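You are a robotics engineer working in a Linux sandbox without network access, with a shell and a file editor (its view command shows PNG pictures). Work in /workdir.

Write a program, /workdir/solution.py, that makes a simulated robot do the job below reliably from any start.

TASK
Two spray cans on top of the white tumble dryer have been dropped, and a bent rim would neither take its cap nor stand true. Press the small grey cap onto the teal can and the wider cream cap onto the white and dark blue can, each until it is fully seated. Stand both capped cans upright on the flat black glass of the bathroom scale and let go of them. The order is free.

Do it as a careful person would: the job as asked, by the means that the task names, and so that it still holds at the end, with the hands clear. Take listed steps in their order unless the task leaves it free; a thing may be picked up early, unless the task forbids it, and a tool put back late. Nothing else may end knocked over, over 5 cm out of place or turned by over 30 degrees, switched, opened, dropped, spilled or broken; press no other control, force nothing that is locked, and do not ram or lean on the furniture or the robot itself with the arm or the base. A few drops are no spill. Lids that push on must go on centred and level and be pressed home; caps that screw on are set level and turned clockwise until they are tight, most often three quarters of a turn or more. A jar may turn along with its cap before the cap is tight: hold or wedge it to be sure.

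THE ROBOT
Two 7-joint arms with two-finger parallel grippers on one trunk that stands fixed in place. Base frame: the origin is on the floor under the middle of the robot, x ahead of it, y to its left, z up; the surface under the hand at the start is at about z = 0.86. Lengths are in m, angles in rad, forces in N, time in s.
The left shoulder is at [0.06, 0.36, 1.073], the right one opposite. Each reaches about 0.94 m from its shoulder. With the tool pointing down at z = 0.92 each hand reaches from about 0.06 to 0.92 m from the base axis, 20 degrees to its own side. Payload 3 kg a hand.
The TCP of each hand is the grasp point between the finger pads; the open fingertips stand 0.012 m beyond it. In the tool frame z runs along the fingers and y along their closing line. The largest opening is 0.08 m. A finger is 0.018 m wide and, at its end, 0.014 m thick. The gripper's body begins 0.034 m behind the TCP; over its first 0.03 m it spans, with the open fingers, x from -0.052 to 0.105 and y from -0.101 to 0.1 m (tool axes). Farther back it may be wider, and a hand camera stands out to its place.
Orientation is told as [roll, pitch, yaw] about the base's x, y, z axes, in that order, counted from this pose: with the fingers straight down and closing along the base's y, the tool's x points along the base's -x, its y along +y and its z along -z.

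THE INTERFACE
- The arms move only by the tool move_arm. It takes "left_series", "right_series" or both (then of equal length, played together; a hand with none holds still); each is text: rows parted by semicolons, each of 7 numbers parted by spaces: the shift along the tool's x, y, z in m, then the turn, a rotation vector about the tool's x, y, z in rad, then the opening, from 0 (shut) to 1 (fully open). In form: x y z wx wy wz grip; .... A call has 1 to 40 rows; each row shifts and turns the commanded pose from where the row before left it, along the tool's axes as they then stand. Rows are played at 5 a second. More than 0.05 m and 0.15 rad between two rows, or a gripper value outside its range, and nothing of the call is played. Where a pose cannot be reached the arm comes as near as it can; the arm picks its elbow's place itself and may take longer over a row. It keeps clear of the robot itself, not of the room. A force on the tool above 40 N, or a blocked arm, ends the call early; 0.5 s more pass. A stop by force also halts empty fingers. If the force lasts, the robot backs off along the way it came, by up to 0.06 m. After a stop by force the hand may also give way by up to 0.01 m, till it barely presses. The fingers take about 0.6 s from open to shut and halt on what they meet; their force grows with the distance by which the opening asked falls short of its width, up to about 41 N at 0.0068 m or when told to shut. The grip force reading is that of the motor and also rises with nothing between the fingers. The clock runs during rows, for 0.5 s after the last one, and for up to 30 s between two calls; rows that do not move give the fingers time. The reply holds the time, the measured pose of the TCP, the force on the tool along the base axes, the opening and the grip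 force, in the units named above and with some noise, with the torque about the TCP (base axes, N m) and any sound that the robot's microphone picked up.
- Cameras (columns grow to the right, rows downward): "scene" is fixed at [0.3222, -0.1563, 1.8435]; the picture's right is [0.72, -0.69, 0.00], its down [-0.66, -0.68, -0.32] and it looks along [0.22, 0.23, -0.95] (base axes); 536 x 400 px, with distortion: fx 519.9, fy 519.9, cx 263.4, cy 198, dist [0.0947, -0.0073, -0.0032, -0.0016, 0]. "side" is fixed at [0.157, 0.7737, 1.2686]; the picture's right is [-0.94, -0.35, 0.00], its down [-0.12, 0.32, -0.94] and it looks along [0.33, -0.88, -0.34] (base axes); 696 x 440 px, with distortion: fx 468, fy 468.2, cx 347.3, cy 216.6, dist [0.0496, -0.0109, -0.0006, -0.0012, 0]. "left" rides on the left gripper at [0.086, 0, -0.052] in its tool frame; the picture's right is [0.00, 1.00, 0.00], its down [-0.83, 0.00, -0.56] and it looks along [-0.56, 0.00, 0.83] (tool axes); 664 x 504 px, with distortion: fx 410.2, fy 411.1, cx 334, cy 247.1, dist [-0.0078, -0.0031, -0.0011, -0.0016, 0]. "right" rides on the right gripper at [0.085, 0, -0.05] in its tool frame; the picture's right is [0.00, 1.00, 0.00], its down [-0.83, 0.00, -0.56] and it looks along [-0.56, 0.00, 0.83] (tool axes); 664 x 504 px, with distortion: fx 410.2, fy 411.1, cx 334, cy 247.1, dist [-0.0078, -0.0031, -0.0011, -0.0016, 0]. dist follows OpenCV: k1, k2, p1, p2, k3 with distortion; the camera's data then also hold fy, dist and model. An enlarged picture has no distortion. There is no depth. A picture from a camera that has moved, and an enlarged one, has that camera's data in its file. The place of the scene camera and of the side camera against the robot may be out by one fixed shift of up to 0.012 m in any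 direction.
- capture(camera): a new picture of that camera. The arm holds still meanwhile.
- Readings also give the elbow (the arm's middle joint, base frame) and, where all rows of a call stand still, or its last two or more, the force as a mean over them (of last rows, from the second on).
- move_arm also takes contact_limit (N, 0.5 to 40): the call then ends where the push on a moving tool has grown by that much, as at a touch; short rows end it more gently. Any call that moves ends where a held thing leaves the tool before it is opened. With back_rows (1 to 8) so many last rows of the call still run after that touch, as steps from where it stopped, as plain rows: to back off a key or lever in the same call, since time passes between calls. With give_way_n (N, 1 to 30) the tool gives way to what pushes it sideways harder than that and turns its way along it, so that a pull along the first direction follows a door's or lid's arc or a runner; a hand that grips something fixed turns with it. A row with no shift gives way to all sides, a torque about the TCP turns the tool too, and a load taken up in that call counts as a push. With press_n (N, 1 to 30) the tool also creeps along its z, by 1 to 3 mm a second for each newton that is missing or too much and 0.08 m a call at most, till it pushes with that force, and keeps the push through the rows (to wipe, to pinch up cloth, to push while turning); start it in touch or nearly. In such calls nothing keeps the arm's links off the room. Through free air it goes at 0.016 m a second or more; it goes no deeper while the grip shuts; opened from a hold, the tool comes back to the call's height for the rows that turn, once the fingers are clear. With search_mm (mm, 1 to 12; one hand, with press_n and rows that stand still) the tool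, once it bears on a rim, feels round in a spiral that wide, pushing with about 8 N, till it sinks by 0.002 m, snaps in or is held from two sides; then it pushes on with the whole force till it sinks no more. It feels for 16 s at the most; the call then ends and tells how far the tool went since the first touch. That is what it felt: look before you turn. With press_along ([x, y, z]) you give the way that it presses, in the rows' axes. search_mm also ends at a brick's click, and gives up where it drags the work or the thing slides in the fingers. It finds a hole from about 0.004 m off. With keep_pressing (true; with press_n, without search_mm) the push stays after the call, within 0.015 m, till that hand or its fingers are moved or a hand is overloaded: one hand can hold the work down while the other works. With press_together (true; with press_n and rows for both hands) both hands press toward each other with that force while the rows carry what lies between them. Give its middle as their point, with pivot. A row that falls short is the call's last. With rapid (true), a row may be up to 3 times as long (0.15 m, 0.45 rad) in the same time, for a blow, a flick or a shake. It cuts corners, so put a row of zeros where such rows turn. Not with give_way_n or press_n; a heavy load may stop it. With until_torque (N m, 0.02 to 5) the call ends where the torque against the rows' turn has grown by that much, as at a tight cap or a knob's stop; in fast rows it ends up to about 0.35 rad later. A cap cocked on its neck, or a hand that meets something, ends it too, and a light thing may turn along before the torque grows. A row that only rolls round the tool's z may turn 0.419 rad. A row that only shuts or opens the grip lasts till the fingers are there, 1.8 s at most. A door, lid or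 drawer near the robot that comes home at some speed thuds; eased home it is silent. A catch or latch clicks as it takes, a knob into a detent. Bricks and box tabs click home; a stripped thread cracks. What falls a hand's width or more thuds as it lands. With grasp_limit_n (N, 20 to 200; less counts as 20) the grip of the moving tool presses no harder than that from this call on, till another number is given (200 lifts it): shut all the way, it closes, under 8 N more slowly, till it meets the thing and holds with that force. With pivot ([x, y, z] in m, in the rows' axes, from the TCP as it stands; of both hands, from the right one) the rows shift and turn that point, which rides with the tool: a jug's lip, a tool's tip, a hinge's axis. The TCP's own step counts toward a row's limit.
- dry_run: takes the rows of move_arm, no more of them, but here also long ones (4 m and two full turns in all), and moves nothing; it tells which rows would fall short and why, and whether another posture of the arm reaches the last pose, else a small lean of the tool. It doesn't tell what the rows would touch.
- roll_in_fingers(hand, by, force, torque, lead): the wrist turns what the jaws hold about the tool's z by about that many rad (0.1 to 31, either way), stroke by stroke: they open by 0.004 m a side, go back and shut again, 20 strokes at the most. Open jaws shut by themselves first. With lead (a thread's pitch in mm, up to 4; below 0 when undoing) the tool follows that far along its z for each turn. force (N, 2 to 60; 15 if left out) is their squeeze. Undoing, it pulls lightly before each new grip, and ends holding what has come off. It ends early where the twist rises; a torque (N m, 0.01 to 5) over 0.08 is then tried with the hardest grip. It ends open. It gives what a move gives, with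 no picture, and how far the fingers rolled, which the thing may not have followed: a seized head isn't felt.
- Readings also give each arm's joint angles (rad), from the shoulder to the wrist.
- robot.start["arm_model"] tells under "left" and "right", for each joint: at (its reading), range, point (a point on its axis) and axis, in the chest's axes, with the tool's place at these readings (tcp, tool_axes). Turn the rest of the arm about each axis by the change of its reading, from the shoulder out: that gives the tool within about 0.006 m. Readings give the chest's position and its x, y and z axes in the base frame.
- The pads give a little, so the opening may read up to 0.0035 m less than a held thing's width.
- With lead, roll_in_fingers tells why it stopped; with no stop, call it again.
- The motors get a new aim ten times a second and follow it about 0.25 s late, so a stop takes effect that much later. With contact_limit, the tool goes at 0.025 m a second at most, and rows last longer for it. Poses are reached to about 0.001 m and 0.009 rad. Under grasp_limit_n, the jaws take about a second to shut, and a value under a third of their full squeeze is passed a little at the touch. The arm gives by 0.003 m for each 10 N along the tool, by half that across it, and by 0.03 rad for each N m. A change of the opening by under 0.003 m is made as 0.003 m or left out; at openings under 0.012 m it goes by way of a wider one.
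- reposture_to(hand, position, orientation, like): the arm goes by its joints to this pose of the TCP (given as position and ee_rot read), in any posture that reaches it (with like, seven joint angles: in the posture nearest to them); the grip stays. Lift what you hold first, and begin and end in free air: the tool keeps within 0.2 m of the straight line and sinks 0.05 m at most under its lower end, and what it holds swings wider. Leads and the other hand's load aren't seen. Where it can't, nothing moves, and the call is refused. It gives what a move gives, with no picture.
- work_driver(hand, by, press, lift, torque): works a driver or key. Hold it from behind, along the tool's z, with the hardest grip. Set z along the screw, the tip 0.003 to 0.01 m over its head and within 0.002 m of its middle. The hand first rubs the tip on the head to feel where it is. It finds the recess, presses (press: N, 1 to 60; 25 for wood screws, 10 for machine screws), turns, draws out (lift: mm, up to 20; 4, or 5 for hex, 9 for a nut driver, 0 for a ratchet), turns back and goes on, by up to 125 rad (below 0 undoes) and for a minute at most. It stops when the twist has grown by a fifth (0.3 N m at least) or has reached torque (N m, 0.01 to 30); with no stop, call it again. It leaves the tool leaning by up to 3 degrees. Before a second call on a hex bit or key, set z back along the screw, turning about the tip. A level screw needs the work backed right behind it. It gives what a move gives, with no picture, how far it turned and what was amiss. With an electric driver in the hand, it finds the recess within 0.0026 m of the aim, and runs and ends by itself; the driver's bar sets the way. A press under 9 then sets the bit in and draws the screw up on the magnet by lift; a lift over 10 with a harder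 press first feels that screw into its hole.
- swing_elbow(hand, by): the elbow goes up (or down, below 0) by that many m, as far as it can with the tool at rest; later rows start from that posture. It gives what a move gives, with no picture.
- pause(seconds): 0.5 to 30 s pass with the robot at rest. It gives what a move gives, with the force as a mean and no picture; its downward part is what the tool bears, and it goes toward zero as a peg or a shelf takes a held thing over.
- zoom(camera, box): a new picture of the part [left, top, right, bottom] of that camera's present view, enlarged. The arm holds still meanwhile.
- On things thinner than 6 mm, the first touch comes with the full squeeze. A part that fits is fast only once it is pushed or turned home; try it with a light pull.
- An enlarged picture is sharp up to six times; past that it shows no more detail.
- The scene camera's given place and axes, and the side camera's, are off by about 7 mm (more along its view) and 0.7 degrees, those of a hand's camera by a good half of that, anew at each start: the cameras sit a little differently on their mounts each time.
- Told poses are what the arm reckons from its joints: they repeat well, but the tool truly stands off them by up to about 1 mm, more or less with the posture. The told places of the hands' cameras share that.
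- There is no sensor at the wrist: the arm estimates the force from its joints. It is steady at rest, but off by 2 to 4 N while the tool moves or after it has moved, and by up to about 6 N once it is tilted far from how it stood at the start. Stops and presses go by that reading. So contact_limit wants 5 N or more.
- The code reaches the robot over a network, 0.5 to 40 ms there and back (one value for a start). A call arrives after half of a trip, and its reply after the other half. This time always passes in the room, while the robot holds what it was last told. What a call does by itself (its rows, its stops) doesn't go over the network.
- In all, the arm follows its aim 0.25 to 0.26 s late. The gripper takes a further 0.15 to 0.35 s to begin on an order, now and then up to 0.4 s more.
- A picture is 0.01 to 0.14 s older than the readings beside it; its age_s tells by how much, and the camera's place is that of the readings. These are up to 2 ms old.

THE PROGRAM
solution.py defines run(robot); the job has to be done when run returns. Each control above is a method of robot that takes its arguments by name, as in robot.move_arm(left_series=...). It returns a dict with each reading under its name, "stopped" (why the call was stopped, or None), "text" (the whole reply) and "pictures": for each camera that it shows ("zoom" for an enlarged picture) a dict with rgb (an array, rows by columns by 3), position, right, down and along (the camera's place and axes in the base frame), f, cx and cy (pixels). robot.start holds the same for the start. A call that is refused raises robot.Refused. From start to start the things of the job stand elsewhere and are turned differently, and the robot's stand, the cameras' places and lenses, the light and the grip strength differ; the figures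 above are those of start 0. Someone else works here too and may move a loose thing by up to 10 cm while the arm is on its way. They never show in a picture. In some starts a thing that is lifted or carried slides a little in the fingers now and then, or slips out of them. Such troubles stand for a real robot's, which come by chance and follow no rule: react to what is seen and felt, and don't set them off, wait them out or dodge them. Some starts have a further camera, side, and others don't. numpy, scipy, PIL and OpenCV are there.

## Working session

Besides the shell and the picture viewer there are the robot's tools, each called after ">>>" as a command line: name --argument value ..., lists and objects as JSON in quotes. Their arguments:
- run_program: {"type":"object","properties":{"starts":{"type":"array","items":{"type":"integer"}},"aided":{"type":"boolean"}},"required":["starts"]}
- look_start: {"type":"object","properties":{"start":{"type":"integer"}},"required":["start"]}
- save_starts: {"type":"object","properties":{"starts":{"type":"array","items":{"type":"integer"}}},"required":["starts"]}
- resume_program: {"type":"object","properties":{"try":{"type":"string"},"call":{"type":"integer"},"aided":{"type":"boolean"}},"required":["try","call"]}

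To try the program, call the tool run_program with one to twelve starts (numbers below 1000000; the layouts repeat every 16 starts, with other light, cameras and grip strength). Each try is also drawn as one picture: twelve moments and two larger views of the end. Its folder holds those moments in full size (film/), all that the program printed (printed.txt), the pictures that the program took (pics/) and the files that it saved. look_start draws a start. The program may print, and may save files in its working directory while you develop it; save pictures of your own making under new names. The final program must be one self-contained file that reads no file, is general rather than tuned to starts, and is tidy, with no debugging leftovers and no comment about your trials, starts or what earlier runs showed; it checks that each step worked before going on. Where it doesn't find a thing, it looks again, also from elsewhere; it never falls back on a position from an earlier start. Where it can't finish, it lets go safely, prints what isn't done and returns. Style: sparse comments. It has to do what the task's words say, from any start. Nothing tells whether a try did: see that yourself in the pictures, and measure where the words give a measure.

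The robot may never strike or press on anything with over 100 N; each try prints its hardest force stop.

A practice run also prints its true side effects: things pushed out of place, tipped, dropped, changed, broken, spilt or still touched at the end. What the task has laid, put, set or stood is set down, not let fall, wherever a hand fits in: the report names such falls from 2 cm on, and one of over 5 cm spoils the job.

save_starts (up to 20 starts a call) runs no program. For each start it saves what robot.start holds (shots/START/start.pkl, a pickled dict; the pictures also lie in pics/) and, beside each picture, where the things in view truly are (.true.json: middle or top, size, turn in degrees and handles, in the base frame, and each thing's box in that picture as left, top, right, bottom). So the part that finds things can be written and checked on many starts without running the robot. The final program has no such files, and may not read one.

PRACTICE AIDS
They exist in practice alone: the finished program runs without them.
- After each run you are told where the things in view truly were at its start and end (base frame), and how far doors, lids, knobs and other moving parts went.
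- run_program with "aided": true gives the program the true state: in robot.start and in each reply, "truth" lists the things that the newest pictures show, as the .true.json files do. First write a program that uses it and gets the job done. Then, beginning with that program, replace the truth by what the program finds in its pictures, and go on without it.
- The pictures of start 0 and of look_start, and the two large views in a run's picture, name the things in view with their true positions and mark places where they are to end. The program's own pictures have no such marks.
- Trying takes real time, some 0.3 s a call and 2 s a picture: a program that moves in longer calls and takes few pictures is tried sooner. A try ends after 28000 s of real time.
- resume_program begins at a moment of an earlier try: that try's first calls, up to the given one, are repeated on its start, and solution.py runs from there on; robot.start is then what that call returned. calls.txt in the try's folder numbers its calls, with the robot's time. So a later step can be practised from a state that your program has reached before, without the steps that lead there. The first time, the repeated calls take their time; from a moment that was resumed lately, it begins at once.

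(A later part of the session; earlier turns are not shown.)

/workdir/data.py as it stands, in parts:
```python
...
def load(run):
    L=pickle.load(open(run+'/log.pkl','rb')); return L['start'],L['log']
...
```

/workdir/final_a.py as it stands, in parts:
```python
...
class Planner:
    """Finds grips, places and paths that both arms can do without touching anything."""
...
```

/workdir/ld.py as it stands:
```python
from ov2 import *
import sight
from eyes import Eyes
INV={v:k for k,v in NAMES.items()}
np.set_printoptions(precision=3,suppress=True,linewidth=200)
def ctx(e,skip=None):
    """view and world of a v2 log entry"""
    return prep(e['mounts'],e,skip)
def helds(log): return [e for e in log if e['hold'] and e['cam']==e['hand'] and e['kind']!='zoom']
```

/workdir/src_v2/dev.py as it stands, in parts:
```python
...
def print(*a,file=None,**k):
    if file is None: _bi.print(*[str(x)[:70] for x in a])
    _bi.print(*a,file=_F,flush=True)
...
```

>>> run_program --starts '[1000,1001,1002,1003,1004,1005,1006,1007,1008,1009,1010,1011]'

```text
start 1000: the program ran to its end; ended at 164 s after 100 calls; force stops 0; side effects: none; picture: runs/021_start1000/film.png
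truly, at the start (base frame, m): air freshener bottle middle [0.42, 0.128, 0.94], turned 155.0 degrees; bathroom scale pan top [0.612, 0.282, 0.874], turned 90.0 degrees; air freshener can middle [0.598, -0.105, 0.947], turned 111.0 degrees; air freshener nozzle middle [0.42, 0.128, 1.041], slid to -0.0 (shut 0.0, open 0.004); bathroom scale middle [0.63, 0.282, 0.862], turned 90.0 degrees; air freshener cap middle [0.47, -0.12, 0.87], turned 90.0 degrees; softener bottle middle [0.805, 0.221, 1.526], turned -98.0 degrees; white vinegar bottle middle [0.811, 0.03, 1.526], turned -96.0 degrees
truly, at the end (base frame, m): air freshener bottle middle [0.558, 0.197, 0.964], turned 170.0 degrees; bathroom scale pan top [0.612, 0.282, 0.874], turned 90.0 degrees; air freshener can middle [0.666, 0.196, 0.971], turned 122.0 degrees; laundry tongs middle [0.36, -0.424, 0.875], turned 90.0 degrees
truly, parts that move: air freshener nozzle slides from 0 (shut) to 4 (open) mm: -0 at the start, -0 to -0 on the way, -0 at the end; tumble dryer program dial turns from 0 (shut) to 315 (open) degrees: -0 at the start, -0 to -0 on the way, -0 at the end; tumble dryer power button slides from 0 (shut) to 2 (open) mm: -0 at the start, -0 to -0 on the way, -0 at the end; tumble dryer water tank slides from 0 (shut) to 200 (open) mm: 0 at the start, 0 to 0 on the way, 0 at the end; tumble dryer start button slides from 0 (shut) to 2 (open) mm: -0 at the start, -0 to -0 on the way, -0 at the end

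start 1001: the program ran to its end; ended at 168 s after 105 calls; force stops 0; side effects: none; picture: runs/021_start1001/film.png
truly, at the start (base frame, m): air freshener bottle middle [0.529, -0.118, 0.94], turned 63.0 degrees; bathroom scale pan top [0.524, 0.24, 0.874], turned 90.0 degrees; air freshener can middle [0.518, 0.034, 0.947], turned 110.0 degrees; air freshener nozzle middle [0.529, -0.118, 1.041], slid to -0.0 (shut 0.0, open 0.004); bathroom scale middle [0.542, 0.24, 0.862], turned 90.0 degrees; air freshener cap middle [0.42, -0.12, 0.87], turned 90.0 degrees; lid middle [0.642, 0.01, 0.876], turned 90.0 degrees; ironing press lid middle [0.672, -0.6, 1.165], turned to 61.7 degrees (shut 0.0, open 62.0)
truly, at the end (base frame, m): air freshener bottle middle [0.466, 0.16, 0.964], turned 74.0 degrees; bathroom scale pan top [0.524, 0.24, 0.874], turned 90.0 degrees; air freshener can middle [0.576, 0.158, 0.971], turned 110.0 degrees; ironing press lid middle [0.672, -0.6, 1.165], turned to 61.7 degrees (shut 0.0, open 62.0); laundry tongs middle [0.31, -0.424, 0.875], turned 90.0 degrees
truly, parts that move: air freshener nozzle slides from 0 (shut) to 4 (open) mm: -0 at the start, -0 to -0 on the way, -0 at the end; ironing press lid turns from 0 (shut) to 62 (open) degrees: 61.7 at the start, 61.7 to 61.7 on the way, 61.7 at the end; tumble dryer start button slides from 0 (shut) to 2 (open) mm: -0 at the start, -0 to -0 on the way, -0 at the end; tumble dryer power button slides from 0 (shut) to 2 (open) mm: -0 at the start, -0 to -0 on the way, -0 at the end; tumble dryer program dial turns from 0 (shut) to 315 (open) degrees: -0 at the start, -0 to -0 on the way, -0 at the end; tumble dryer water tank slides from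 0 (shut) to 200 (open) mm: 0 at the start, 0 to 0 on the way, 0 at the end

start 1002: the program ran to its end; ended at 164 s after 101 calls; force stops 0; side effects: none; picture: runs/021_start1002/film.png
truly, at the start (base frame, m): air freshener bottle middle [0.456, 0.129, 0.94], turned 48.0 degrees; bathroom scale pan top [0.562, 0.334, 0.874], turned 90.0 degrees; air freshener can middle [0.799, -0.08, 0.947], turned 5.0 degrees; air freshener nozzle middle [0.456, 0.129, 1.041], slid to -0.0 (shut 0.0, open 0.004); bathroom scale middle [0.58, 0.334, 0.862], turned 90.0 degrees; air freshener cap middle [0.42, -0.07, 0.87], turned 90.0 degrees; ironing press lid middle [0.672, -0.55, 1.165], turned to 61.7 degrees (shut 0.0, open 62.0); lid middle [0.68, 0.104, 0.876], turned 90.0 degrees
truly, at the end (base frame, m): air freshener bottle middle [0.504, 0.254, 0.964], turned 49.0 degrees; bathroom scale pan top [0.562, 0.334, 0.874], turned 90.0 degrees; air freshener can middle [0.611, 0.253, 0.971], turned 17.0 degrees; ironing press lid middle [0.672, -0.55, 1.165], turned to 61.7 degrees (shut 0.0, open 62.0); air freshener cap middle [0.504, 0.254, 1.067], turned 95.0 degrees; laundry tongs middle [0.31, -0.374, 0.875], turned 90.0 degrees; air freshener nozzle middle [0.504, 0.254, 1.065], slid to -0.0 (shut 0.0, open 0.004); linen napkin middle [0.596, -0.546, 0.971], its own corners [[0.711, -0.675, 0.971], [0.72, -0.441, 0.972], [0.498, -0.426, 0.971], [0.488, -0.661, 0.972]], 100% lying open
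truly, parts that move: air freshener nozzle slides from 0 (shut) to 4 (open) mm: -0 at the start, -0 to -0 on the way, -0 at the end; ironing press lid turns from 0 (shut) to 62 (open) degrees: 61.7 at the start, 61.7 to 61.7 on the way, 61.7 at the end; tumble dryer program dial turns from 0 (shut) to 315 (open) degrees: -0 at the start, -0 to -0 on the way, -0 at the end; tumble dryer water tank slides from 0 (shut) to 200 (open) mm: 0 at the start, 0 to 0 on the way, 0 at the end; tumble dryer power button slides from 0 (shut) to 2 (open) mm: -0 at the start, -0 to -0 on the way, -0 at the end; tumble dryer start button slides from 0 (shut) to 2 (open) mm: -0 at the start, -0 to -0 on the way, -0 at the end

start 1003: the program ran to its end; ended at 173 s after 107 calls; force stops 0; side effects: none; picture: runs/021_start1003/film.png
truly, at the start (base frame, m): air freshener bottle middle [0.604, -0.024, 0.94], turned -69.0 degrees; bathroom scale pan top [0.743, 0.29, 0.874], turned 90.0 degrees; air freshener can middle [0.708, -0.005, 0.947], turned 92.0 degrees; air freshener nozzle middle [0.604, -0.024, 1.041], slid to -0.0 (shut 0.0, open 0.004); softener bottle middle [0.805, 0.271, 1.526], turned -98.0 degrees; air freshener cap middle [0.47, -0.07, 0.87], turned 90.0 degrees; softener bottle middle [0.807, 0.18, 1.526], turned -96.0 degrees; soap flakes jar middle [0.805, -0.231, 1.47], turned -85.0 degrees; ironing press lid middle [0.722, -0.55, 1.165], turned to 61.7 degrees (shut 0.0, open 62.0); laundry tongs middle [0.361, -0.374, 0.875], turned 90.0 degrees; citric acid jar middle [0.806, -0.351, 1.47], turned -93.0 degrees; wash booster bottle middle [0.812, -0.129, 1.516], turned -88.0 degrees; linen napkin middle [0.646, -0.546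, 0.971], its own corners [[0.761, -0.674, 0.971], [0.77, -0.441, 0.972], [0.548, -0.426, 0.971], [0.538, -0.661, 0.972]], 100% lying open; white vinegar bottle middle [0.811, 0.08, 1.526], turned -96.0 degrees; hand wash bottle middle [0.808, -0.022, 1.495], turned -82.0 degrees; bathroom scale middle [0.761, 0.29, 0.862], turned 90.0 degrees
truly, at the end (base frame, m): air freshener bottle middle [0.686, 0.37, 0.964], turned -34.0 degrees; bathroom scale pan top [0.743, 0.29, 0.874], turned 90.0 degrees; air freshener can middle [0.684, 0.21, 0.971], turned 108.0 degrees; laundry tongs middle [0.361, -0.374, 0.875], turned 90.0 degrees; ironing press lid middle [0.722, -0.55, 1.165], turned to 61.7 degrees (shut 0.0, open 62.0)
truly, parts that move: air freshener nozzle slides from 0 (shut) to 4 (open) mm: -0 at the start, -0 to -0 on the way, -0 at the end; ironing press lid turns from 0 (shut) to 62 (open) degrees: 61.7 at the start, 61.7 to 61.7 on the way, 61.7 at the end; tumble dryer start button slides from 0 (shut) to 2 (open) mm: -0 at the start, -0 to -0 on the way, -0 at the end; tumble dryer power button slides from 0 (shut) to 2 (open) mm: -0 at the start, -0 to -0 on the way, -0 at the end; tumble dryer program dial turns from 0 (shut) to 315 (open) degrees: -0 at the start, -0 to -0 on the way, -0 at the end; tumble dryer water tank slides from 0 (shut) to 200 (open) mm: 0 at the start, 0 to 0 on the way, 0 at the end

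start 1004: the program ran to its end; ended at 153 s after 100 calls; force stops 0; side effects: none; picture: runs/021_start1004/film.png
truly, at the start (base frame, m): air freshener bottle middle [0.392, -0.041, 0.94], turned 159.0 degrees; bathroom scale pan top [0.612, 0.176, 0.874], turned 90.0 degrees; air freshener can middle [0.5, -0.049, 0.947], turned 148.0 degrees; air freshener nozzle middle [0.392, -0.041, 1.041], slid to -0.0 (shut 0.0, open 0.004); air freshener cap middle [0.47, -0.12, 0.87], turned 90.0 degrees; bathroom scale middle [0.63, 0.176, 0.862], turned 90.0 degrees; ironing press lid middle [0.722, -0.6, 1.165], turned to 61.7 degrees (shut 0.0, open 62.0); laundry tongs middle [0.361, -0.424, 0.875], turned 90.0 degrees; lid middle [0.73, -0.054, 0.876], turned 90.0 degrees
truly, at the end (base frame, m): air freshener bottle middle [0.552, 0.096, 0.964], turned 166.0 degrees; bathroom scale pan top [0.612, 0.176, 0.874], turned 90.0 degrees; air freshener can middle [0.662, 0.097, 0.971], turned 152.0 degrees; laundry tongs middle [0.361, -0.424, 0.875], turned 90.0 degrees
truly, parts that move: air freshener nozzle slides from 0 (shut) to 4 (open) mm: -0 at the start, -0 to -0 on the way, -0 at the end; ironing press lid turns from 0 (shut) to 62 (open) degrees: 61.7 at the start, 61.7 to 61.7 on the way, 61.7 at the end; tumble dryer power button slides from 0 (shut) to 2 (open) mm: -0 at the start, -0 to -0 on the way, -0 at the end; tumble dryer start button slides from 0 (shut) to 2 (open) mm: -0 at the start, -0 to -0 on the way, -0 at the end; tumble dryer program dial turns from 0 (shut) to 315 (open) degrees: -0 at the start, -0 to -0 on the way, -0 at the end; tumble dryer water tank slides from 0 (shut) to 200 (open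) mm: 0 at the start, 0 to 0 on the way, 0 at the end

start 1005: the program ran to its end; ended at 163 s after 101 calls; force stops 0; side effects: none; picture: runs/021_start1005/film.png
truly, at the start (base frame, m): air freshener bottle middle [0.486, -0.013, 0.94], turned -76.0 degrees; bathroom scale pan top [0.7, 0.24, 0.874], turned 90.0 degrees; air freshener can middle [0.652, -0.072, 0.947], turned -82.0 degrees; air freshener nozzle middle [0.486, -0.013, 1.041], slid to -0.0 (shut 0.0, open 0.004); air freshener cap middle [0.52, -0.12, 0.87], turned 90.0 degrees; bathroom scale middle [0.718, 0.24, 0.862], turned 90.0 degrees; laundry tongs middle [0.41, -0.424, 0.875], turned 90.0 degrees
truly, at the end (base frame, m): air freshener bottle middle [0.637, 0.163, 0.964], turned -69.0 degrees; bathroom scale pan top [0.7, 0.24, 0.874], turned 90.0 degrees; air freshener can middle [0.747, 0.161, 0.971], turned -77.0 degrees; laundry tongs middle [0.41, -0.424, 0.875], turned 90.0 degrees
truly, parts that move: air freshener nozzle slides from 0 (shut) to 4 (open) mm: -0 at the start, -0 to -0 on the way, -0 at the end; tumble dryer power button slides from 0 (shut) to 2 (open) mm: -0 at the start, -0 to -0 on the way, -0 at the end; tumble dryer start button slides from 0 (shut) to 2 (open) mm: -0 at the start, -0 to -0 on the way, -0 at the end; tumble dryer program dial turns from 0 (shut) to 315 (open) degrees: -0 at the start, -0 to -0 on the way, -0 at the end; tumble dryer water tank slides from 0 (shut) to 200 (open) mm: 0 at the start, 0 to 0 on the way, 0 at the end

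start 1006: the program ran to its end; ended at 166 s after 106 calls; force stops 0; side effects: none; picture: runs/021_start1006/film.png
truly, at the start (base frame, m): air freshener bottle middle [0.427, 0.009, 0.94], turned 175.0 degrees; bathroom scale pan top [0.492, 0.29, 0.874], turned 90.0 degrees; air freshener can middle [0.713, -0.066, 0.947], turned -10.0 degrees; air freshener nozzle middle [0.427, 0.009, 1.041], slid to -0.0 (shut 0.0, open 0.004); bathroom scale middle [0.51, 0.29, 0.862], turned 90.0 degrees; lid middle [0.61, 0.06, 0.876], turned 90.0 degrees; ironing press lid middle [0.722, -0.55, 1.165], turned to 61.7 degrees (shut 0.0, open 62.0); air freshener cap middle [0.47, -0.07, 0.87], turned 90.0 degrees; wash booster bottle middle [0.812, -0.129, 1.516], turned -88.0 degrees; laundry tongs middle [0.361, -0.374, 0.875], turned 90.0 degrees; linen napkin middle [0.646, -0.546, 0.971], its own corners [[0.761, -0.674, 0.971], [0.77, -0.441, 0.972], [0.548, -0.426, 0.971], [0.538, -0.661, 0.972]], 100% lying open; tumble dryer program dial middle [0.336, 0.165, 0.776], turned to -0.0 degrees (shut 0.0, open 315.0); hand wash bottle middle [0.808, -0.022, 1.495], turned -82.0 degrees; tumble dryer water tank middle [0.418, 0.349, 0.768], slid to 0.0 (shut 0.0, open 0.2)
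truly, at the end (base frame, m): air freshener bottle middle [0.438, 0.212, 0.964], turned -178.0 degrees; bathroom scale pan top [0.492, 0.29, 0.874], turned 90.0 degrees; air freshener can middle [0.548, 0.292, 0.971], turned 1.0 degrees; lid middle [0.548, 0.292, 1.064], turned 103.0 degrees; laundry tongs middle [0.361, -0.374, 0.875], turned 90.0 degrees; air freshener cap middle [0.438, 0.212, 1.067], turned 160.0 degrees; air freshener nozzle middle [0.438, 0.212, 1.065], slid to -0.0 (shut 0.0, open 0.004); ironing press lid middle [0.722, -0.55, 1.165], turned to 61.7 degrees (shut 0.0, open 62.0)
truly, parts that move: air freshener nozzle slides from 0 (shut) to 4 (open) mm: -0 at the start, -0 to -0 on the way, -0 at the end; ironing press lid turns from 0 (shut) to 62 (open) degrees: 61.7 at the start, 61.7 to 61.7 on the way, 61.7 at the end; tumble dryer program dial turns from 0 (shut) to 315 (open) degrees: -0 at the start, -0 to -0 on the way, -0 at the end; tumble dryer water tank slides from 0 (shut) to 200 (open) mm: 0 at the start, 0 to 0 on the way, 0 at the end; tumble dryer start button slides from 0 (shut) to 2 (open) mm: -0 at the start, -0 to -0 on the way, -0 at the end; tumble dryer power button slides from 0 (shut) to 2 (open) mm: -0 at the start, -0 to -0 on the way, -0 at the end

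start 1007: the program ran to its end; ended at 195 s after 120 calls; force stops 0; side effects: none; picture: runs/021_start1007/film.png
truly, at the start (base frame, m): air freshener bottle middle [0.529, 0.019, 0.94], turned 179.0 degrees; bathroom scale pan top [0.714, 0.29, 0.874], turned 90.0 degrees; air freshener can middle [0.607, -0.003, 0.947], turned -85.0 degrees; air freshener nozzle middle [0.529, 0.019, 1.041], slid to -0.0 (shut 0.0, open 0.004); air freshener cap middle [0.42, -0.07, 0.87], turned 90.0 degrees; white vinegar bottle middle [0.761, 0.08, 1.526], turned -96.0 degrees; hand wash bottle middle [0.758, -0.023, 1.495], turned -82.0 degrees; wash booster bottle middle [0.762, -0.129, 1.516], turned -88.0 degrees; bathroom scale middle [0.732, 0.29, 0.862], turned 90.0 degrees
truly, at the end (base frame, m): air freshener bottle middle [0.651, 0.37, 0.964], turned -180.0 degrees; bathroom scale pan top [0.714, 0.29, 0.874], turned 90.0 degrees; air freshener can middle [0.652, 0.21, 0.971], turned -66.0 degrees; ironing press lid middle [0.672, -0.55, 1.165], turned to 61.7 degrees (shut 0.0, open 62.0); laundry tongs middle [0.31, -0.374, 0.875], turned 90.0 degrees; air freshener cap middle [0.651, 0.37, 1.067], turned 47.0 degrees; air freshener nozzle middle [0.651, 0.37, 1.065], slid to -0.0 (shut 0.0, open 0.004); linen napkin middle [0.596, -0.546, 0.971], its own corners [[0.711, -0.675, 0.971], [0.72, -0.441, 0.972], [0.498, -0.426, 0.971], [0.488, -0.661, 0.972]], 100% lying open
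truly, parts that move: air freshener nozzle slides from 0 (shut) to 4 (open) mm: -0 at the start, -0 to -0 on the way, -0 at the end; ironing press lid turns from 0 (shut) to 62 (open) degrees: 61.7 at the start, 61.7 to 61.7 on the way, 61.7 at the end; tumble dryer start button slides from 0 (shut) to 2 (open) mm: -0 at the start, -0 to -0 on the way, -0 at the end; tumble dryer power button slides from 0 (shut) to 2 (open) mm: -0 at the start, -0 to -0 on the way, -0 at the end; tumble dryer program dial turns from 0 (shut) to 315 (open) degrees: -0 at the start, -0 to -0 on the way, -0 at the end; tumble dryer water tank slides from 0 (shut) to 200 (open) mm: 0 at the start, 0 to 0 on the way, 0 at the end
Setback: the teal can slid in the fingers

start 1008: the program ran to its end; ended at 124 s after 89 calls; force stops 0; side effects: none; picture: runs/021_start1008/film.png
truly, at the start (base frame, m): air freshener bottle middle [0.508, -0.017, 0.94], turned 97.0 degrees; bathroom scale pan top [0.526, 0.24, 0.874], turned 90.0 degrees; air freshener can middle [0.761, -0.134, 0.947], turned -110.0 degrees; air freshener nozzle middle [0.508, -0.017, 1.041], slid to -0.0 (shut 0.0, open 0.004); soap flakes jar middle [0.755, -0.281, 1.47], turned -85.0 degrees; hand wash bottle middle [0.758, -0.073, 1.495], turned -82.0 degrees; wash booster bottle middle [0.762, -0.179, 1.516], turned -88.0 degrees; softener bottle middle [0.755, 0.221, 1.526], turned -98.0 degrees; bathroom scale middle [0.544, 0.24, 0.862], turned 90.0 degrees; softener bottle middle [0.757, 0.129, 1.526], turned -96.0 degrees; air freshener cap middle [0.42, -0.12, 0.87], turned 90.0 degrees; white vinegar bottle middle [0.761, 0.03, 1.526], turned -96.0 degrees; lid middle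 [0.644, 0.01, 0.876], turned 90.0 degrees
truly, at the end (base frame, m): air freshener bottle middle [0.508, -0.017, 0.94], turned 97.0 degrees; bathroom scale pan top [0.526, 0.24, 0.874], turned 90.0 degrees; air freshener can middle [0.761, -0.134, 0.947], turned -110.0 degrees; air freshener nozzle middle [0.508, -0.017, 1.041], slid to -0.0 (shut 0.0, open 0.004); lid middle [0.644, 0.01, 0.876], turned 90.0 degrees; air freshener cap middle [0.42, -0.12, 0.87], turned 90.0 degrees; hand wash bottle middle [0.758, -0.073, 1.495], turned -82.0 degrees; white vinegar bottle middle [0.761, 0.03, 1.526], turned -96.0 degrees; bathroom scale middle [0.544, 0.24, 0.862], turned 90.0 degrees; softener bottle middle [0.757, 0.129, 1.526], turned -96.0 degrees; wash booster bottle middle [0.762, -0.179, 1.516], turned -88.0 degrees; soap flakes jar middle [0.755, -0.281, 1.47], turned -85.0 degrees; softener bottle middle [0.755, 0.221, 1.526], turned -98.0 degrees
truly, parts that move: air freshener nozzle slides from 0 (shut) to 4 (open) mm: -0 at the start, -0 to -0 on the way, -0 at the end; ironing press lid turns from 0 (shut) to 62 (open) degrees: 61.7 at the start, 61.7 to 61.7 on the way, 61.7 at the end; tumble dryer power button slides from 0 (shut) to 2 (open) mm: -0 at the start, -0 to -0 on the way, -0 at the end; tumble dryer program dial turns from 0 (shut) to 315 (open) degrees: -0 at the start, -0 to -0 on the way, -0 at the end
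Setback: fell short
Setback: fell short
Setback: fell short
Setback: fell short
Setback: fell short
Setback: fell short
Setback: fell short
Setback: fell short
Setback: fell short
Setback: fell short
Setback: fell short
Setback: fell short
Setback: fell short
Setback: fell short
Setback: fell short
Setback: fell short
Setback: fell short
Setback: fell short
Setback: fell short
Setback: fell short
Setback: fell short
Setback: fell short
Setback: fell short
Setback: fell short
Setback: fell short
Setback: fell short
Setback: fell short
Setback: fell short
Setback: fell short
Setback: fell short
Setback: fell short
Setback: fell short
Setback: fell short
Setback: fell short
Setback: fell short
Setback: fell short
Setback: fell short
Setback: fell short
Setback: fell short
Setback: fell short
Setback: fell short
Not done: the grey cap is not on the teal can.
Not done: the teal can does not stand on the scale.
Not done: the cream cap is not on the blue can.
Not done: the blue can does not stand on the scale.

start 1009: the program ran to its end; ended at 165 s after 104 calls; force stops 0; side effects: none; picture: runs/021_start1009/film.png
truly, at the start (base frame, m): air freshener bottle middle [0.588, -0.058, 0.94], turned 83.0 degrees; bathroom scale pan top [0.587, 0.24, 0.874], turned 90.0 degrees; air freshener can middle [0.681, -0.111, 0.947], turned 58.0 degrees; air freshener nozzle middle [0.588, -0.058, 1.041], slid to -0.0 (shut 0.0, open 0.004); bathroom scale middle [0.605, 0.24, 0.862], turned 90.0 degrees; air freshener cap middle [0.52, -0.12, 0.87], turned 90.0 degrees; lid middle [0.705, 0.01, 0.876], turned 90.0 degrees; laundry tongs middle [0.41, -0.424, 0.875], turned 90.0 degrees; ironing press lid middle [0.772, -0.6, 1.165], turned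 to 61.7 degrees (shut 0.0, open 62.0); tumble dryer water tank middle [0.468, 0.298, 0.768], slid to 0.0 (shut 0.0, open 0.2); tumble dryer program dial middle [0.386, 0.115, 0.776], turned to -0.0 degrees (shut 0.0, open 315.0)
truly, at the end (base frame, m): air freshener bottle middle [0.641, 0.237, 0.964], turned 95.0 degrees; bathroom scale pan top [0.587, 0.24, 0.874], turned 90.0 degrees; air freshener can middle [0.585, 0.156, 0.971], turned 66.0 degrees; laundry tongs middle [0.41, -0.424, 0.875], turned 90.0 degrees
truly, parts that move: air freshener nozzle slides from 0 (shut) to 4 (open) mm: -0 at the start, -0 to -0 on the way, -0 at the end; ironing press lid turns from 0 (shut) to 62 (open) degrees: 61.7 at the start, 61.7 to 61.7 on the way, 61.7 at the end; tumble dryer water tank slides from 0 (shut) to 200 (open) mm: 0 at the start, 0 to 0 on the way, 0 at the end; tumble dryer program dial turns from 0 (shut) to 315 (open) degrees: -0 at the start, -0 to -0 on the way, -0 at the end; tumble dryer start button slides from 0 (shut) to 2 (open) mm: -0 at the start, -0 to -0 on the way, -0 at the end; tumble dryer power button slides from 0 (shut) to 2 (open) mm: -0 at the start, -0 to -0 on the way, -0 at the end

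start 1010: the program ran to its end; ended at 161 s after 101 calls; force stops 0; side effects: none; picture: runs/021_start1010/film.png
truly, at the start (base frame, m): air freshener bottle middle [0.612, 0.013, 0.94], turned 150.0 degrees; bathroom scale pan top [0.575, 0.24, 0.874], turned 90.0 degrees; air freshener can middle [0.73, -0.116, 0.947], turned 63.0 degrees; air freshener nozzle middle [0.612, 0.013, 1.041], slid to -0.0 (shut 0.0, open 0.004); hand wash bottle middle [0.808, -0.072, 1.495], turned -82.0 degrees; softener bottle middle [0.807, 0.13, 1.526], turned -96.0 degrees; white vinegar bottle middle [0.811, 0.03, 1.526], turned -96.0 degrees; bathroom scale middle [0.593, 0.24, 0.862], turned 90.0 degrees; ironing press lid middle [0.722, -0.6, 1.165], turned to 61.7 degrees (shut 0.0, open 62.0); air freshener cap middle [0.47, -0.12, 0.87], turned 90.0 degrees
truly, at the end (base frame, m): air freshener bottle middle [0.516, 0.157, 0.964], turned 142.0 degrees; bathroom scale pan top [0.575, 0.24, 0.874], turned 90.0 degrees; air freshener can middle [0.626, 0.157, 0.971], turned 86.0 degrees; laundry tongs middle [0.361, -0.424, 0.875], turned 90.0 degrees
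truly, parts that move: air freshener nozzle slides from 0 (shut) to 4 (open) mm: -0 at the start, -0 to -0 on the way, -0 at the end; ironing press lid turns from 0 (shut) to 62 (open) degrees: 61.7 at the start, 61.7 to 61.7 on the way, 61.7 at the end; tumble dryer start button slides from 0 (shut) to 2 (open) mm: -0 at the start, -0 to -0 on the way, -0 at the end; tumble dryer power button slides from 0 (shut) to 2 (open) mm: -0 at the start, -0 to -0 on the way, -0 at the end; tumble dryer program dial turns from 0 (shut) to 315 (open) degrees: -0 at the start, -0 to -0 on the way, -0 at the end; tumble dryer water tank slides from 0 (shut) to 200 (open) mm: 0 at the start, 0 to 0 on the way, 0 at the end

start 1011: the program ran to its end; ended at 190 s after 109 calls; force stops 0; side effects: none; picture: runs/021_start1011/film.png
truly, at the start (base frame, m): air freshener bottle middle [0.524, 0.022, 0.94], turned -79.0 degrees; bathroom scale pan top [0.741, 0.24, 0.874], turned 90.0 degrees; air freshener can middle [0.769, -0.12, 0.947], turned 18.0 degrees; air freshener nozzle middle [0.524, 0.022, 1.041], slid to -0.0 (shut 0.0, open 0.004); air freshener cap middle [0.47, -0.12, 0.87], turned 90.0 degrees; ironing press lid middle [0.722, -0.6, 1.165], turned to 61.7 degrees (shut 0.0, open 62.0)
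truly, at the end (base frame, m): air freshener bottle middle [0.731, 0.237, 0.964], turned -53.0 degrees; bathroom scale pan top [0.741, 0.24, 0.874], turned 90.0 degrees; air freshener can middle [0.676, 0.157, 0.971], turned 10.0 degrees; laundry tongs middle [0.36, -0.424, 0.875], turned 90.0 degrees
truly, parts that move: air freshener nozzle slides from 0 (shut) to 4 (open) mm: -0 at the start, -0 to -0 on the way, -0 at the end; ironing press lid turns from 0 (shut) to 62 (open) degrees: 61.7 at the start, 61.7 to 61.7 on the way, 61.7 at the end; tumble dryer start button slides from 0 (shut) to 2 (open) mm: -0 at the start, -0 to -0 on the way, -0 at the end; tumble dryer power button slides from 0 (shut) to 2 (open) mm: -0 at the start, -0 to -0 on the way, -0 at the end; tumble dryer program dial turns from 0 (shut) to 315 (open) degrees: -0 at the start, -0 to -0 on the way, -0 at the end; tumble dryer water tank slides from 0 (shut) to 200 (open) mm: 0 at the start, 0 to 0 on the way, 0 at the end
```

```bash
cd /workdir; python rep.py 021 | cut -c1-300; head -14 runs/021_start1008/trace.txt | cut -c1-400; head -12 runs/021_start1008/calls.txt | cut -c1-600; grep -n -B3 -m2 "Setback: fell" runs/019_start323/trace.txt | cut -c1-300
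```

```text
021_start1000 ccap:r0 slid[0.0, 0.0, 10.3] *snap13 bcan:l0 gcap:r0 *snap11 tcan:l0 | err 0 cpu 24 s
021_start1001 gcap:l15 *snap22 tcan:r0 ccap:l-15 *snap22 bcan:l0 | err 0 cpu 25 s
021_start1002 ccap:r-35 *snap22 bcan:r-35 slid[-3.3, -3.0, -0.5] gcap:l0 *snap12 tcan:l0 | err 0 cpu 25 s
021_start1003 gcap:r0 *snap21 tcan:l15 ccap:l-35 *snap22 bcan:l15 | err 0 cpu 23 s
021_start1004 ccap:r0 *snap20 bcan:l0 gcap:l-25 *snap22 tcan:l0 | err 0 cpu 23 s
021_start1005 ccap:l15 *snap22 bcan:l15 gcap:r0 *snap22 tcan:l0 | err 0 cpu 23 s
021_start1006 gcap:l-25 *snap13 tcan:l0 ccap:r15 *snap19 bcan:l15 | err 0 cpu 25 s
021_start1007 gcap:r0 *snap22 tcan:l15 slid[-7.0, -7.1, 16.9] [the teal can slid in the fingers] tcan:l15 ccap:l-45 *snap22 bcan:l15 | err 0 cpu 27 s
021_start1008 ccap:r-35 [fell short] [fell short] [fell short] [fell short] [fell short] [fell short] [fell short] [fell short] [fell short] [fell short] [fell short] [fell short] [fell short] [fell short] [fell short] [fell short] [fell short] [fell short] [fell short] [fell short] [fell short] [fe
021_start1009 gcap:l-15 *snap23 tcan:l0 ccap:l15 *snap21 bcan:r0 slid[-4.7, -2.9, -0.1] | err 0 cpu 27 s
021_start1010 gcap:r0 *snap22 tcan:l0 ccap:r15 *snap22 bcan:r15 | err 0 cpu 23 s
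021_start1011 gcap:r0 *snap23 tcan:l15 ccap:l-25 *snap21 bcan:r-25 | err 0 cpu 26 s
1 begin/move r 3.6 [0.3302, -0.3999, 1.2989] [0.0, -0.35, 0.85] F [1.7, -1.0, -1.5] g 0.0799 0.1 
2 begin/move l 7.3 [0.3299, 0.5592, 1.2999] [0.0, -0.35, -0.85] F [0.2, -0.9, -1.3] g 0.0799 0.1 
3 _run_module_as_main/_run_code/recover/wait r 8.8 [0.3301, -0.3999, 1.2996] [0.0, -0.35, 0.85] F [0.6, -1.7, -0.6] g 0.0799 0.2 
    SURVEY ('missing', [], [0.544, 0.243, 0.874], ['teal can [0.509, -0.016, 0.95]', 'blue can [0.761, -0.134, 0.948]', 'cream cap [0.644, 0.01, 0.876]', 'grey cap [0.422, -0.118, 0.87]'])
    NEXT_STEP ('cream cap', 'right', -35, [0.644, 0.01, 0.886, 1.365, -0.611], [0.761, -0.134, 1.05, 2.412, -0.611], np.float64(4.2))
6 take/travel/move r 24.2 [0.6433, 0.0086, 1.0443] [-0.01, 0.61, 1.36] F [-0.3, -1.2, 0.1] g 0.0799 0.1 
    CHECK None
9 take/travel/move r 26.4 [0.6278, 0.0211, 1.0509] [0.0, 0.54, 1.37] F [0.5, -1.5, -0.2] g 0.0799 0.0 ['right hand out of reach, approached as far as the arm can: row 2 (row 2: joint 4 at its en']
Setback: fell short
10 _run_module_as_main/_run_code/recover/wait r 27.9 [0.6273, 0.0209, 1.0514] [0.01, 0.54, 1.37] F [1.2, -1.4, -0.6] g 0.0799 0.0 
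11 _run_code/recover r 30.4 [0.6257, 0.0194, 1.1008] [-0.0, 0.53, 1.37] F [-0.8, -0.6, -0.5] g 0.0799 0.1 
12 recover/park/move r 31.6 [0.6188, 0.0079, 1.1078] [0.0, 0.5, 1.35] F [-0.4, -0.3, -0.1] g 0.0799 0.1 ['right hand out of reach, approached as far as the arm can: row 2 (row 2: joint 4 at its en']
Setback: fell short
13 _run_module_as_main/_run_code/recover/wait r 33.2 [0.6189, 0.0078, 1.1078] [0.0, 0.5, 1.35] F [-0.2, -0.5, -0.2] g 0.0799 0.1 
1 3.6 s move_arm
2 7.3 s move_arm
3 8.8 s pause
4 8.9 s capture
5 8.9 s capture
6 24.2 s move_arm
7 24.2 s capture
8 24.3 s capture
9 26.4 s move_arm
10 27.9 s pause
11 30.4 s move_arm
12 31.6 s move_arm
```

```bash
cd /workdir; sed -n 15,24p runs/021_start1008/trace.txt | cut -c1-260; grep -m3 -n "fell short\|out of reach" runs/019_start323/*.txt | cut -c1-400; cat > t6.py <<'E'
from lay import *
from ld import *
d=pickle.load(open('runs/021_start1008/log.pkl','rb')); st=d['start']
print(st['arm_model']['right']['range'], st['right_joint angles'], st['right_position'],st['left_joint angles'],st['left_position'])
for e in d['log'][:6]: print(e['n'],e['reading']['right_joint angles'],e['reading']['right_position'],e['reading']['right_elbow'])
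pl=Planner(st); print(pl.posture)
E
OMP_NUM_THREADS=1 python t6.py; grep -h "out of reach" runs/0[12]*/trace.txt | grep -o "\['.*" | sed 's/row [0-9]*/row N/g' | cut -c1-100 | sort | uniq -c; grep -l "out of reach" runs/0[12]*/trace.txt
```

```text
14 recover/park/move r 34.7 [0.6115, 0.0017, 1.1336] [0.0, 0.48, 1.31] F [1.5, -1.5, -0.1] g 0.0799 0.0 ['right hand out of reach, approached as far as the arm can: row 3 (row 3: joint 4 at its en']
Setback: fell short
15 _run_module_as_main/_run_code/recover/wait r 36.2 [0.6114, 0.0019, 1.1338] [0.0, 0.48, 1.31] F [0.5, -0.9, -0.1] g 0.0799 0.0 
16 recover/park/move r 37.5 [0.6104, 0.0011, 1.1344] [0.0, 0.48, 1.31] F [0.4, -1.2, -0.8] g 0.0799 0.0 ['right hand out of reach, approached as far as the arm can: row 1 (row 1: joint 4 at its en']
Setback: fell short
17 _run_module_as_main/_run_code/recover/wait r 39.0 [0.6106, 0.0009, 1.1347] [0.0, 0.48, 1.3] F [0.7, -1.0, -0.3] g 0.0799 0.1 
18 recover/park/move r 39.9 [0.6101, -0.0002, 1.1356] [0.0, 0.48, 1.3] F [1.3, -0.4, 0.3] g 0.0799 0.1 ['right hand out of reach, approached as far as the arm can: row 1 (row 1: joint 4 at its en']
Setback: fell short
19 _run_module_as_main/_run_code/recover/wait r 41.4 [0.6098, 0.0, 1.1358] [0.0, 0.48, 1.3] F [1.3, -0.5, 0.4] g 0.0799 0.2 
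20 recover/park/move r 42.2 [0.6097, 0.0002, 1.1366] [0.0, 0.48, 1.3] F [-0.7, -0.6, 0.0] g 0.0799 0.1 ['right hand out of reach, approached as far as the arm can: row 1 (row 1: joint 4 at its en']
[[-2.86234, 2.86234], [-1.72788, 1.72788], [-2.86234, 2.86234], [0.10472, 3.03687], [-2.86234, 2.86234], [-0.57596, 3.12414], [-3.64774, 2.07694]] [0.216, -0.271, 0.178, 1.843, 0.047, 1.564, 0.389] [0.4868, -0.1643, 1.2723] [0.117, -0.276, 0.103, 1.937, 0.028, 1.48, 0.213] [0.5186, 0.2494, 1.239]
4 [0.382, -1.066, -0.361, 2.325, -0.091, 1.576, -0.703] [0.3301, -0.3999, 1.2996] [-0.1511, -0.4761, 1.2941]
5 [0.382, -1.066, -0.361, 2.325, -0.091, 1.576, -0.703] [0.3301, -0.3999, 1.2996] [-0.1511, -0.4761, 1.2941]
7 [0.792, 1.087, -0.349, 0.461, -0.14, 2.053, -0.845] [0.6433, 0.0086, 1.0443] [0.3022, -0.1551, 1.1508]
8 [0.792, 1.087, -0.349, 0.461, -0.14, 2.053, -0.845] [0.6433, 0.0086, 1.0443] [0.3022, -0.1551, 1.1508]
{'right': array([ 0.32 , -0.39 ,  0.17 ,  2.14 ,  0.065,  1.387, -0.034]), 'left': array([ 0.212, -0.492,  0.113,  2.229,  0.054,  1.402, -0.048])}
      9 ['left hand out of reach, approached as far as the arm can: row N (row N: the arm is stretch']
     41 ['right hand out of reach, approached as far as the arm can: row N (row N: joint 4 at its en']
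      1 ['right hand out of reach, approached as far as the arm can: row N (row N: the arm is stretc', 'stop
      1 ['right hand out of reach, approached as far as the arm can: row N (row N: the arm is stretc']
runs/015_start129/trace.txt
runs/018_start310/trace.txt
runs/021_start1008/trace.txt
```

View /workdir/runs/021_start1008/film.png

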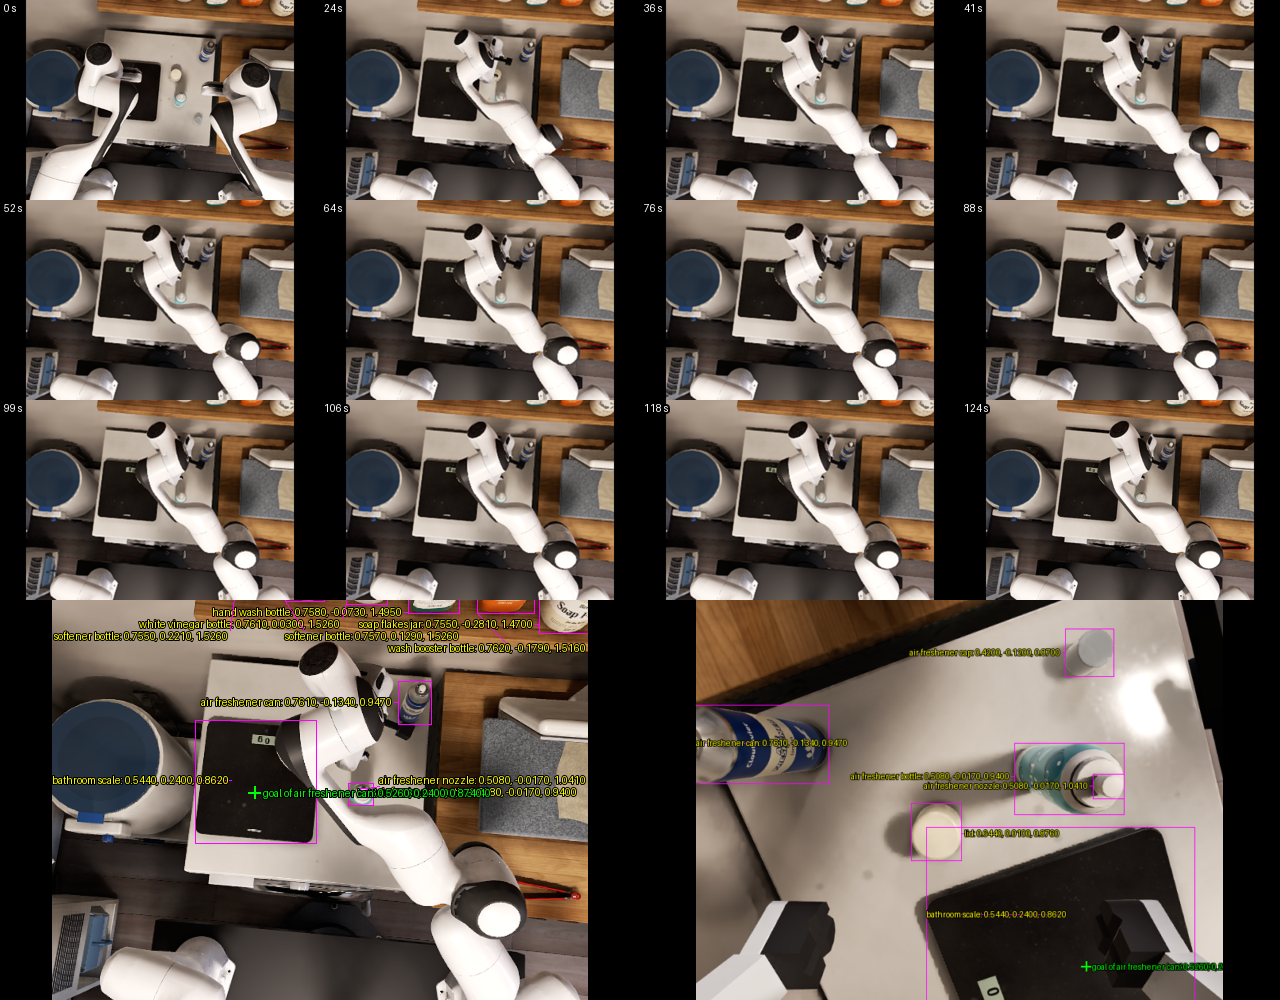

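```bash
cd /workdir; grep -h -B2 -A1 "out of reach" runs/015_start129/trace.txt | cut -c1-250 | head -8;  grep -h "out of reach" runs/018_start310/trace.txt | cut -c1-250 | head -4; cat > t6.py <<'E'
import glob,pickle,numpy as np
for f in sorted(glob.glob('runs/02[01]*/log.pkl')+glob.glob('runs/018*/log.pkl')):
    d=pickle.load(open(f,'rb')); Q=np.array([[e['reading'][h+'_joint angles'] for h in('right','left')] for e in d['log']]).reshape(-1,7)
    R=np.array(d['start']['arm_model']['right']['range']); sp=np.minimum(Q-R[:,0],R[:,1]-Q)
    print(f[5:18],'q4min',Q[:,3].min(),'spare',sp.min(0).round(2))
E
python t6.py
```

```text
Setback: no room over the teal can
19 _run_module_as_main/_run_code/recover/wait r 42.8 [0.3304, -0.4001, 1.3003] [0.0, -0.35, 0.85] F [0.4, -2.0, -0.3] g 0.08 0.0 
20 recover/rise/move l 43.6 [0.6156, -0.0811, 1.0911] [0.0, 0.26, -0.68] F [-0.6, -1.6, -0.1] g 0.0333 28.8 ['left hand out of reach, approached as far as the arm can: row 1 (row 1: the arm is stretch']
Setback: fell short
21 _run_module_as_main/_run_code/recover/wait r 45.1 [0.3304, -0.4001, 1.3002] [0.0, -0.35, 0.85] F [0.4, -2.0, -0.3] g 0.08 0.1 
22 recover/rise/move l 46.0 [0.6144, -0.0802, 1.0948] [0.0, 0.26, -0.68] F [-1.0, -0.6, 0.5] g 0.0333 29.1 ['left hand out of reach, approached as far as the arm can: row 2 (row 2: the arm is stretch']
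Setback: fell short
23 _run_module_as_main/_run_code/recover/wait r 47.6 [0.3303, -0.4001, 1.3003] [0.0, -0.35, 0.85] F [-0.9, -2.0, 1.4] g 0.08 0.1 
101 cap/lower/move r 180.1 [0.8391, -0.097, 1.0669] [0.01, -0.27, -0.44] F [-2.9, 1.3, 4.6] g 0.0518 28.0 ['right hand out of reach, approached as far as the arm can: row 5 (row 5: the arm is stretc', 'stopped in row 6 (right hand): the force on the 
103 _run_code/recover r 182.6 [0.8382, -0.0982, 1.0696] [0.0, -0.27, -0.44] F [-0.1, 1.3, -1.3] g 0.0515 28.0 ['right hand out of reach, approached as far as the arm can: row 2 (row 2: the arm is stretc']
018_start304/ q4min 0.536 spare [1.86 0.64 2.24 0.42 2.26 1.1  1.9 ]
018_start305/ q4min 0.574 spare [2.04 0.67 2.21 0.47 2.53 1.21 1.79]
018_start306/ q4min 1.225 spare [2.2  0.66 2.25 0.55 2.41 1.25 0.71]
018_start307/ q4min 0.979 spare [1.81 0.56 2.26 0.54 2.4  0.99 0.33]
018_start308/ q4min 1.134 spare [2.18 0.64 2.22 0.69 2.62 1.26 1.41]
018_start309/ q4min 0.923 spare [1.78 0.52 2.21 0.53 1.85 0.92 0.27]
018_start310/ q4min 0.754 spare [0.57 0.4  0.39 0.49 0.59 0.58 0.36]
018_start311/ q4min 0.569 spare [2.05 0.63 2.24 0.46 2.65 1.27 1.81]
020_start344/ q4min 0.855 spare [2.06 0.66 2.24 0.55 2.65 1.25 1.6 ]
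020_start345/ q4min 0.323 spare [2.03 0.61 2.25 0.22 2.66 1.   1.79]
020_start346/ q4min 0.942 spare [1.95 0.64 2.3  0.52 1.56 0.49 1.31]
020_start347/ q4min 1.314 spare [1.89 0.62 2.18 0.66 2.5  1.27 2.16]
020_start348/ q4min 1.114 spare [1.95 0.62 2.21 0.7  2.44 1.36 1.58]
020_start349/ q4min 0.846 spare [2.03 0.63 2.2  0.71 2.46 0.7  0.09]
020_start350/ q4min 1.182 spare [1.2  0.38 1.57 0.53 1.69 0.78 1.48]
020_start351/ q4min 1.326 spare [1.37 0.39 2.12 0.52 1.63 0.62 0.84]
021_start1000 q4min 0.534 spare [1.84 0.56 2.27 0.43 2.59 1.25 1.77]
021_start1001 q4min 1.045 spare [2.11 0.63 2.25 0.71 2.46 1.04 1.53]
021_start1002 q4min 1.0 spare [1.93 0.64 2.25 0.64 2.21 0.99 1.3 ]
021_start1003 q4min 1.129 spare [2.2  0.66 2.26 0.67 2.53 0.95 0.29]
021_start1004 q4min 1.115 spare [2.01 0.65 2.2  0.71 2.58 1.36 2.03]
021_start1005 q4min 0.674 spare [1.82 0.64 2.21 0.57 2.34 1.29 2.09]
021_start1006 q4min 1.173 spare [2.02 0.67 2.2  0.54 2.45 1.16 1.66]
021_start1007 q4min 0.965 spare [1.82 0.61 2.21 0.53 2.29 0.6  0.79]
021_start1008 q4min 0.461 spare [2.07 0.64 2.24 0.36 2.66 1.07 2.6 ]
021_start1009 q4min 0.634 spare [2.05 0.64 2.24 0.53 2.63 1.23 1.81]
021_start1010 q4min 1.225 spare [2.2  0.65 2.24 0.56 2.43 1.25 0.76]
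021_start1011 q4min 0.759 spare [1.78 0.56 2.24 0.57 2.49 1.24 0.31]
```

```bash
cd /workdir; rm -rf src_v3; cp -r src src_v3; export OMP_NUM_THREADS=1; (python lay.py $(seq 0 15) > a.txt &  python lay.py $(seq 16 39) > b.txt; wait); cat a.txt | cut -c1-200; grep -c OK b.txt; awk '{print gsub(/\|/,"")+1}' b.txt | tr '\n' ' '
```

```text
0 OK 4s ccap^ r -35 y1.4>2.4 c4.2 | bcan> r -35 y2.4>2.4 c2.7 | gcap^ r 0 y1.1>1.2 c0.6 | tcan> l 0 y-0.7>-0.7 c0.4
1 OK 3s gcap^ l -15 y-1.6>-0.7 c3.4 | tcan> l 0 y-0.4>-0.2 c1.6 | ccap^ l 15 y-1.0>-1.2 c1.0 | bcan> r 0 y0.4>0.5 c0.6
2 OK 3s gcap^ r 0 y1.1>0.9 c2.1 | tcan> l 0 y-0.6>-0.7 c1.8 | ccap^ r 15 y-0.5>0.4 c1.5 | bcan> r 15 y0.6>0.8 c0.9
3 OK 3s gcap^ r 0 y1.1>1.0 c4.6 | tcan> l 15 y-0.6>-0.1 c4.4 | ccap^ l -35 y-3.8>-3.7 c3.4 | bcan> r -25 y3.5>3.3 c1.6
4 OK 3s gcap^ r 0 y1.0>0.8 c2.0 | tcan> l 0 y-0.6>-0.7 c1.8 | ccap^ r 15 y0.0>0.3 c1.3 | bcan> r 15 y0.6>0.7 c0.9
5 OK 2s gcap^ l 0 y-1.1>-1.0 c4.8 | tcan> l 15 y-0.2>-0.1 c4.5 | ccap^ l -45 y-3.3>-3.2 c3.8 | bcan> r -25 y3.4>3.3 c1.6
6 OK 3s ccap^ r -35 y2.6>2.7 c4.8 | bcan> r -35 y2.9>3.0 c3.2 | gcap^ l 15 y-0.9>-1.1 c1.2 | tcan> r 0 y0.4>0.5 c0.6
7 OK 3s ccap^ l 0 y-0.4>-0.4 c1.5 | bcan> l 15 y-0.7>-0.2 c1.4 | gcap^ l 0 y-1.1>-1.1 c0.6 | tcan> l 0 y-0.5>-0.6 c0.3
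8 OK 3s ccap^ r 0 y0.6>0.5 c1.3 | bcan> l 0 y-0.5>-0.5 c1.2 | gcap^ l 0 y-1.1>-1.1 c0.6 | tcan> l 0 y-0.6>-0.6 c0.3
9 OK 3s gcap^ l 15 y-0.9>-1.1 c2.3 | tcan> l 0 y-0.8>-0.7 c1.4 | ccap^ l -15 y-0.8>-0.6 c0.8 | bcan> l 0 y-0.6>-0.6 c0.3
10 OK 3s ccap^ l -35 y-1.5>-3.2 c4.5 | bcan> r -35 y3.0>3.2 c2.8 | gcap^ l 0 y-1.2>-1.1 c0.6 | tcan> l 0 y-0.5>-0.5 c0.3
11 OK 2s gcap^ r 0 y1.2>0.8 c5.3 | tcan> l 15 y-0.6>-0.0 c5.0 | ccap^ l -35 y-3.8>-3.7 c3.9 | bcan> l 15 y-0.5>-0.3 c0.7
12 OK 3s ccap^ r 0 y0.7>0.6 c2.9 | bcan> l 0 y-0.8>-0.7 c2.8 | gcap^ l -25 y-1.4>-0.9 c2.3 | tcan> l 0 y-0.9>-0.8 c0.5
13 OK 2s ccap^ l -25 y-3.8>-3.8 c2.9 | bcan> l 15 y-0.7>-0.6 c1.5 | gcap^ r 0 y1.5>1.2 c0.8 | tcan> l 0 y-0.7>-0.6 c0.5
14 OK 3s gcap^ l -25 y-1.9>-0.8 c4.2 | tcan> l 0 y-0.8>-0.7 c1.8 | ccap^ r 15 y0.4>0.4 c1.4 | bcan> l 15 y-0.3>-0.2 c1.0
15 OK 3s gcap^ r 0 y1.2>0.4 c4.5 | tcan> l 15 y-0.6>-0.0 c4.1 | ccap^ l -45 y-3.3>-1.9 c3.1 | bcan> l 15 y-0.6>-0.3 c0.7
24
4 4 5 5 4 4 4 4 4 4 4 4 4 4 4 4 4 4 4 4 4 4 4 4 
```

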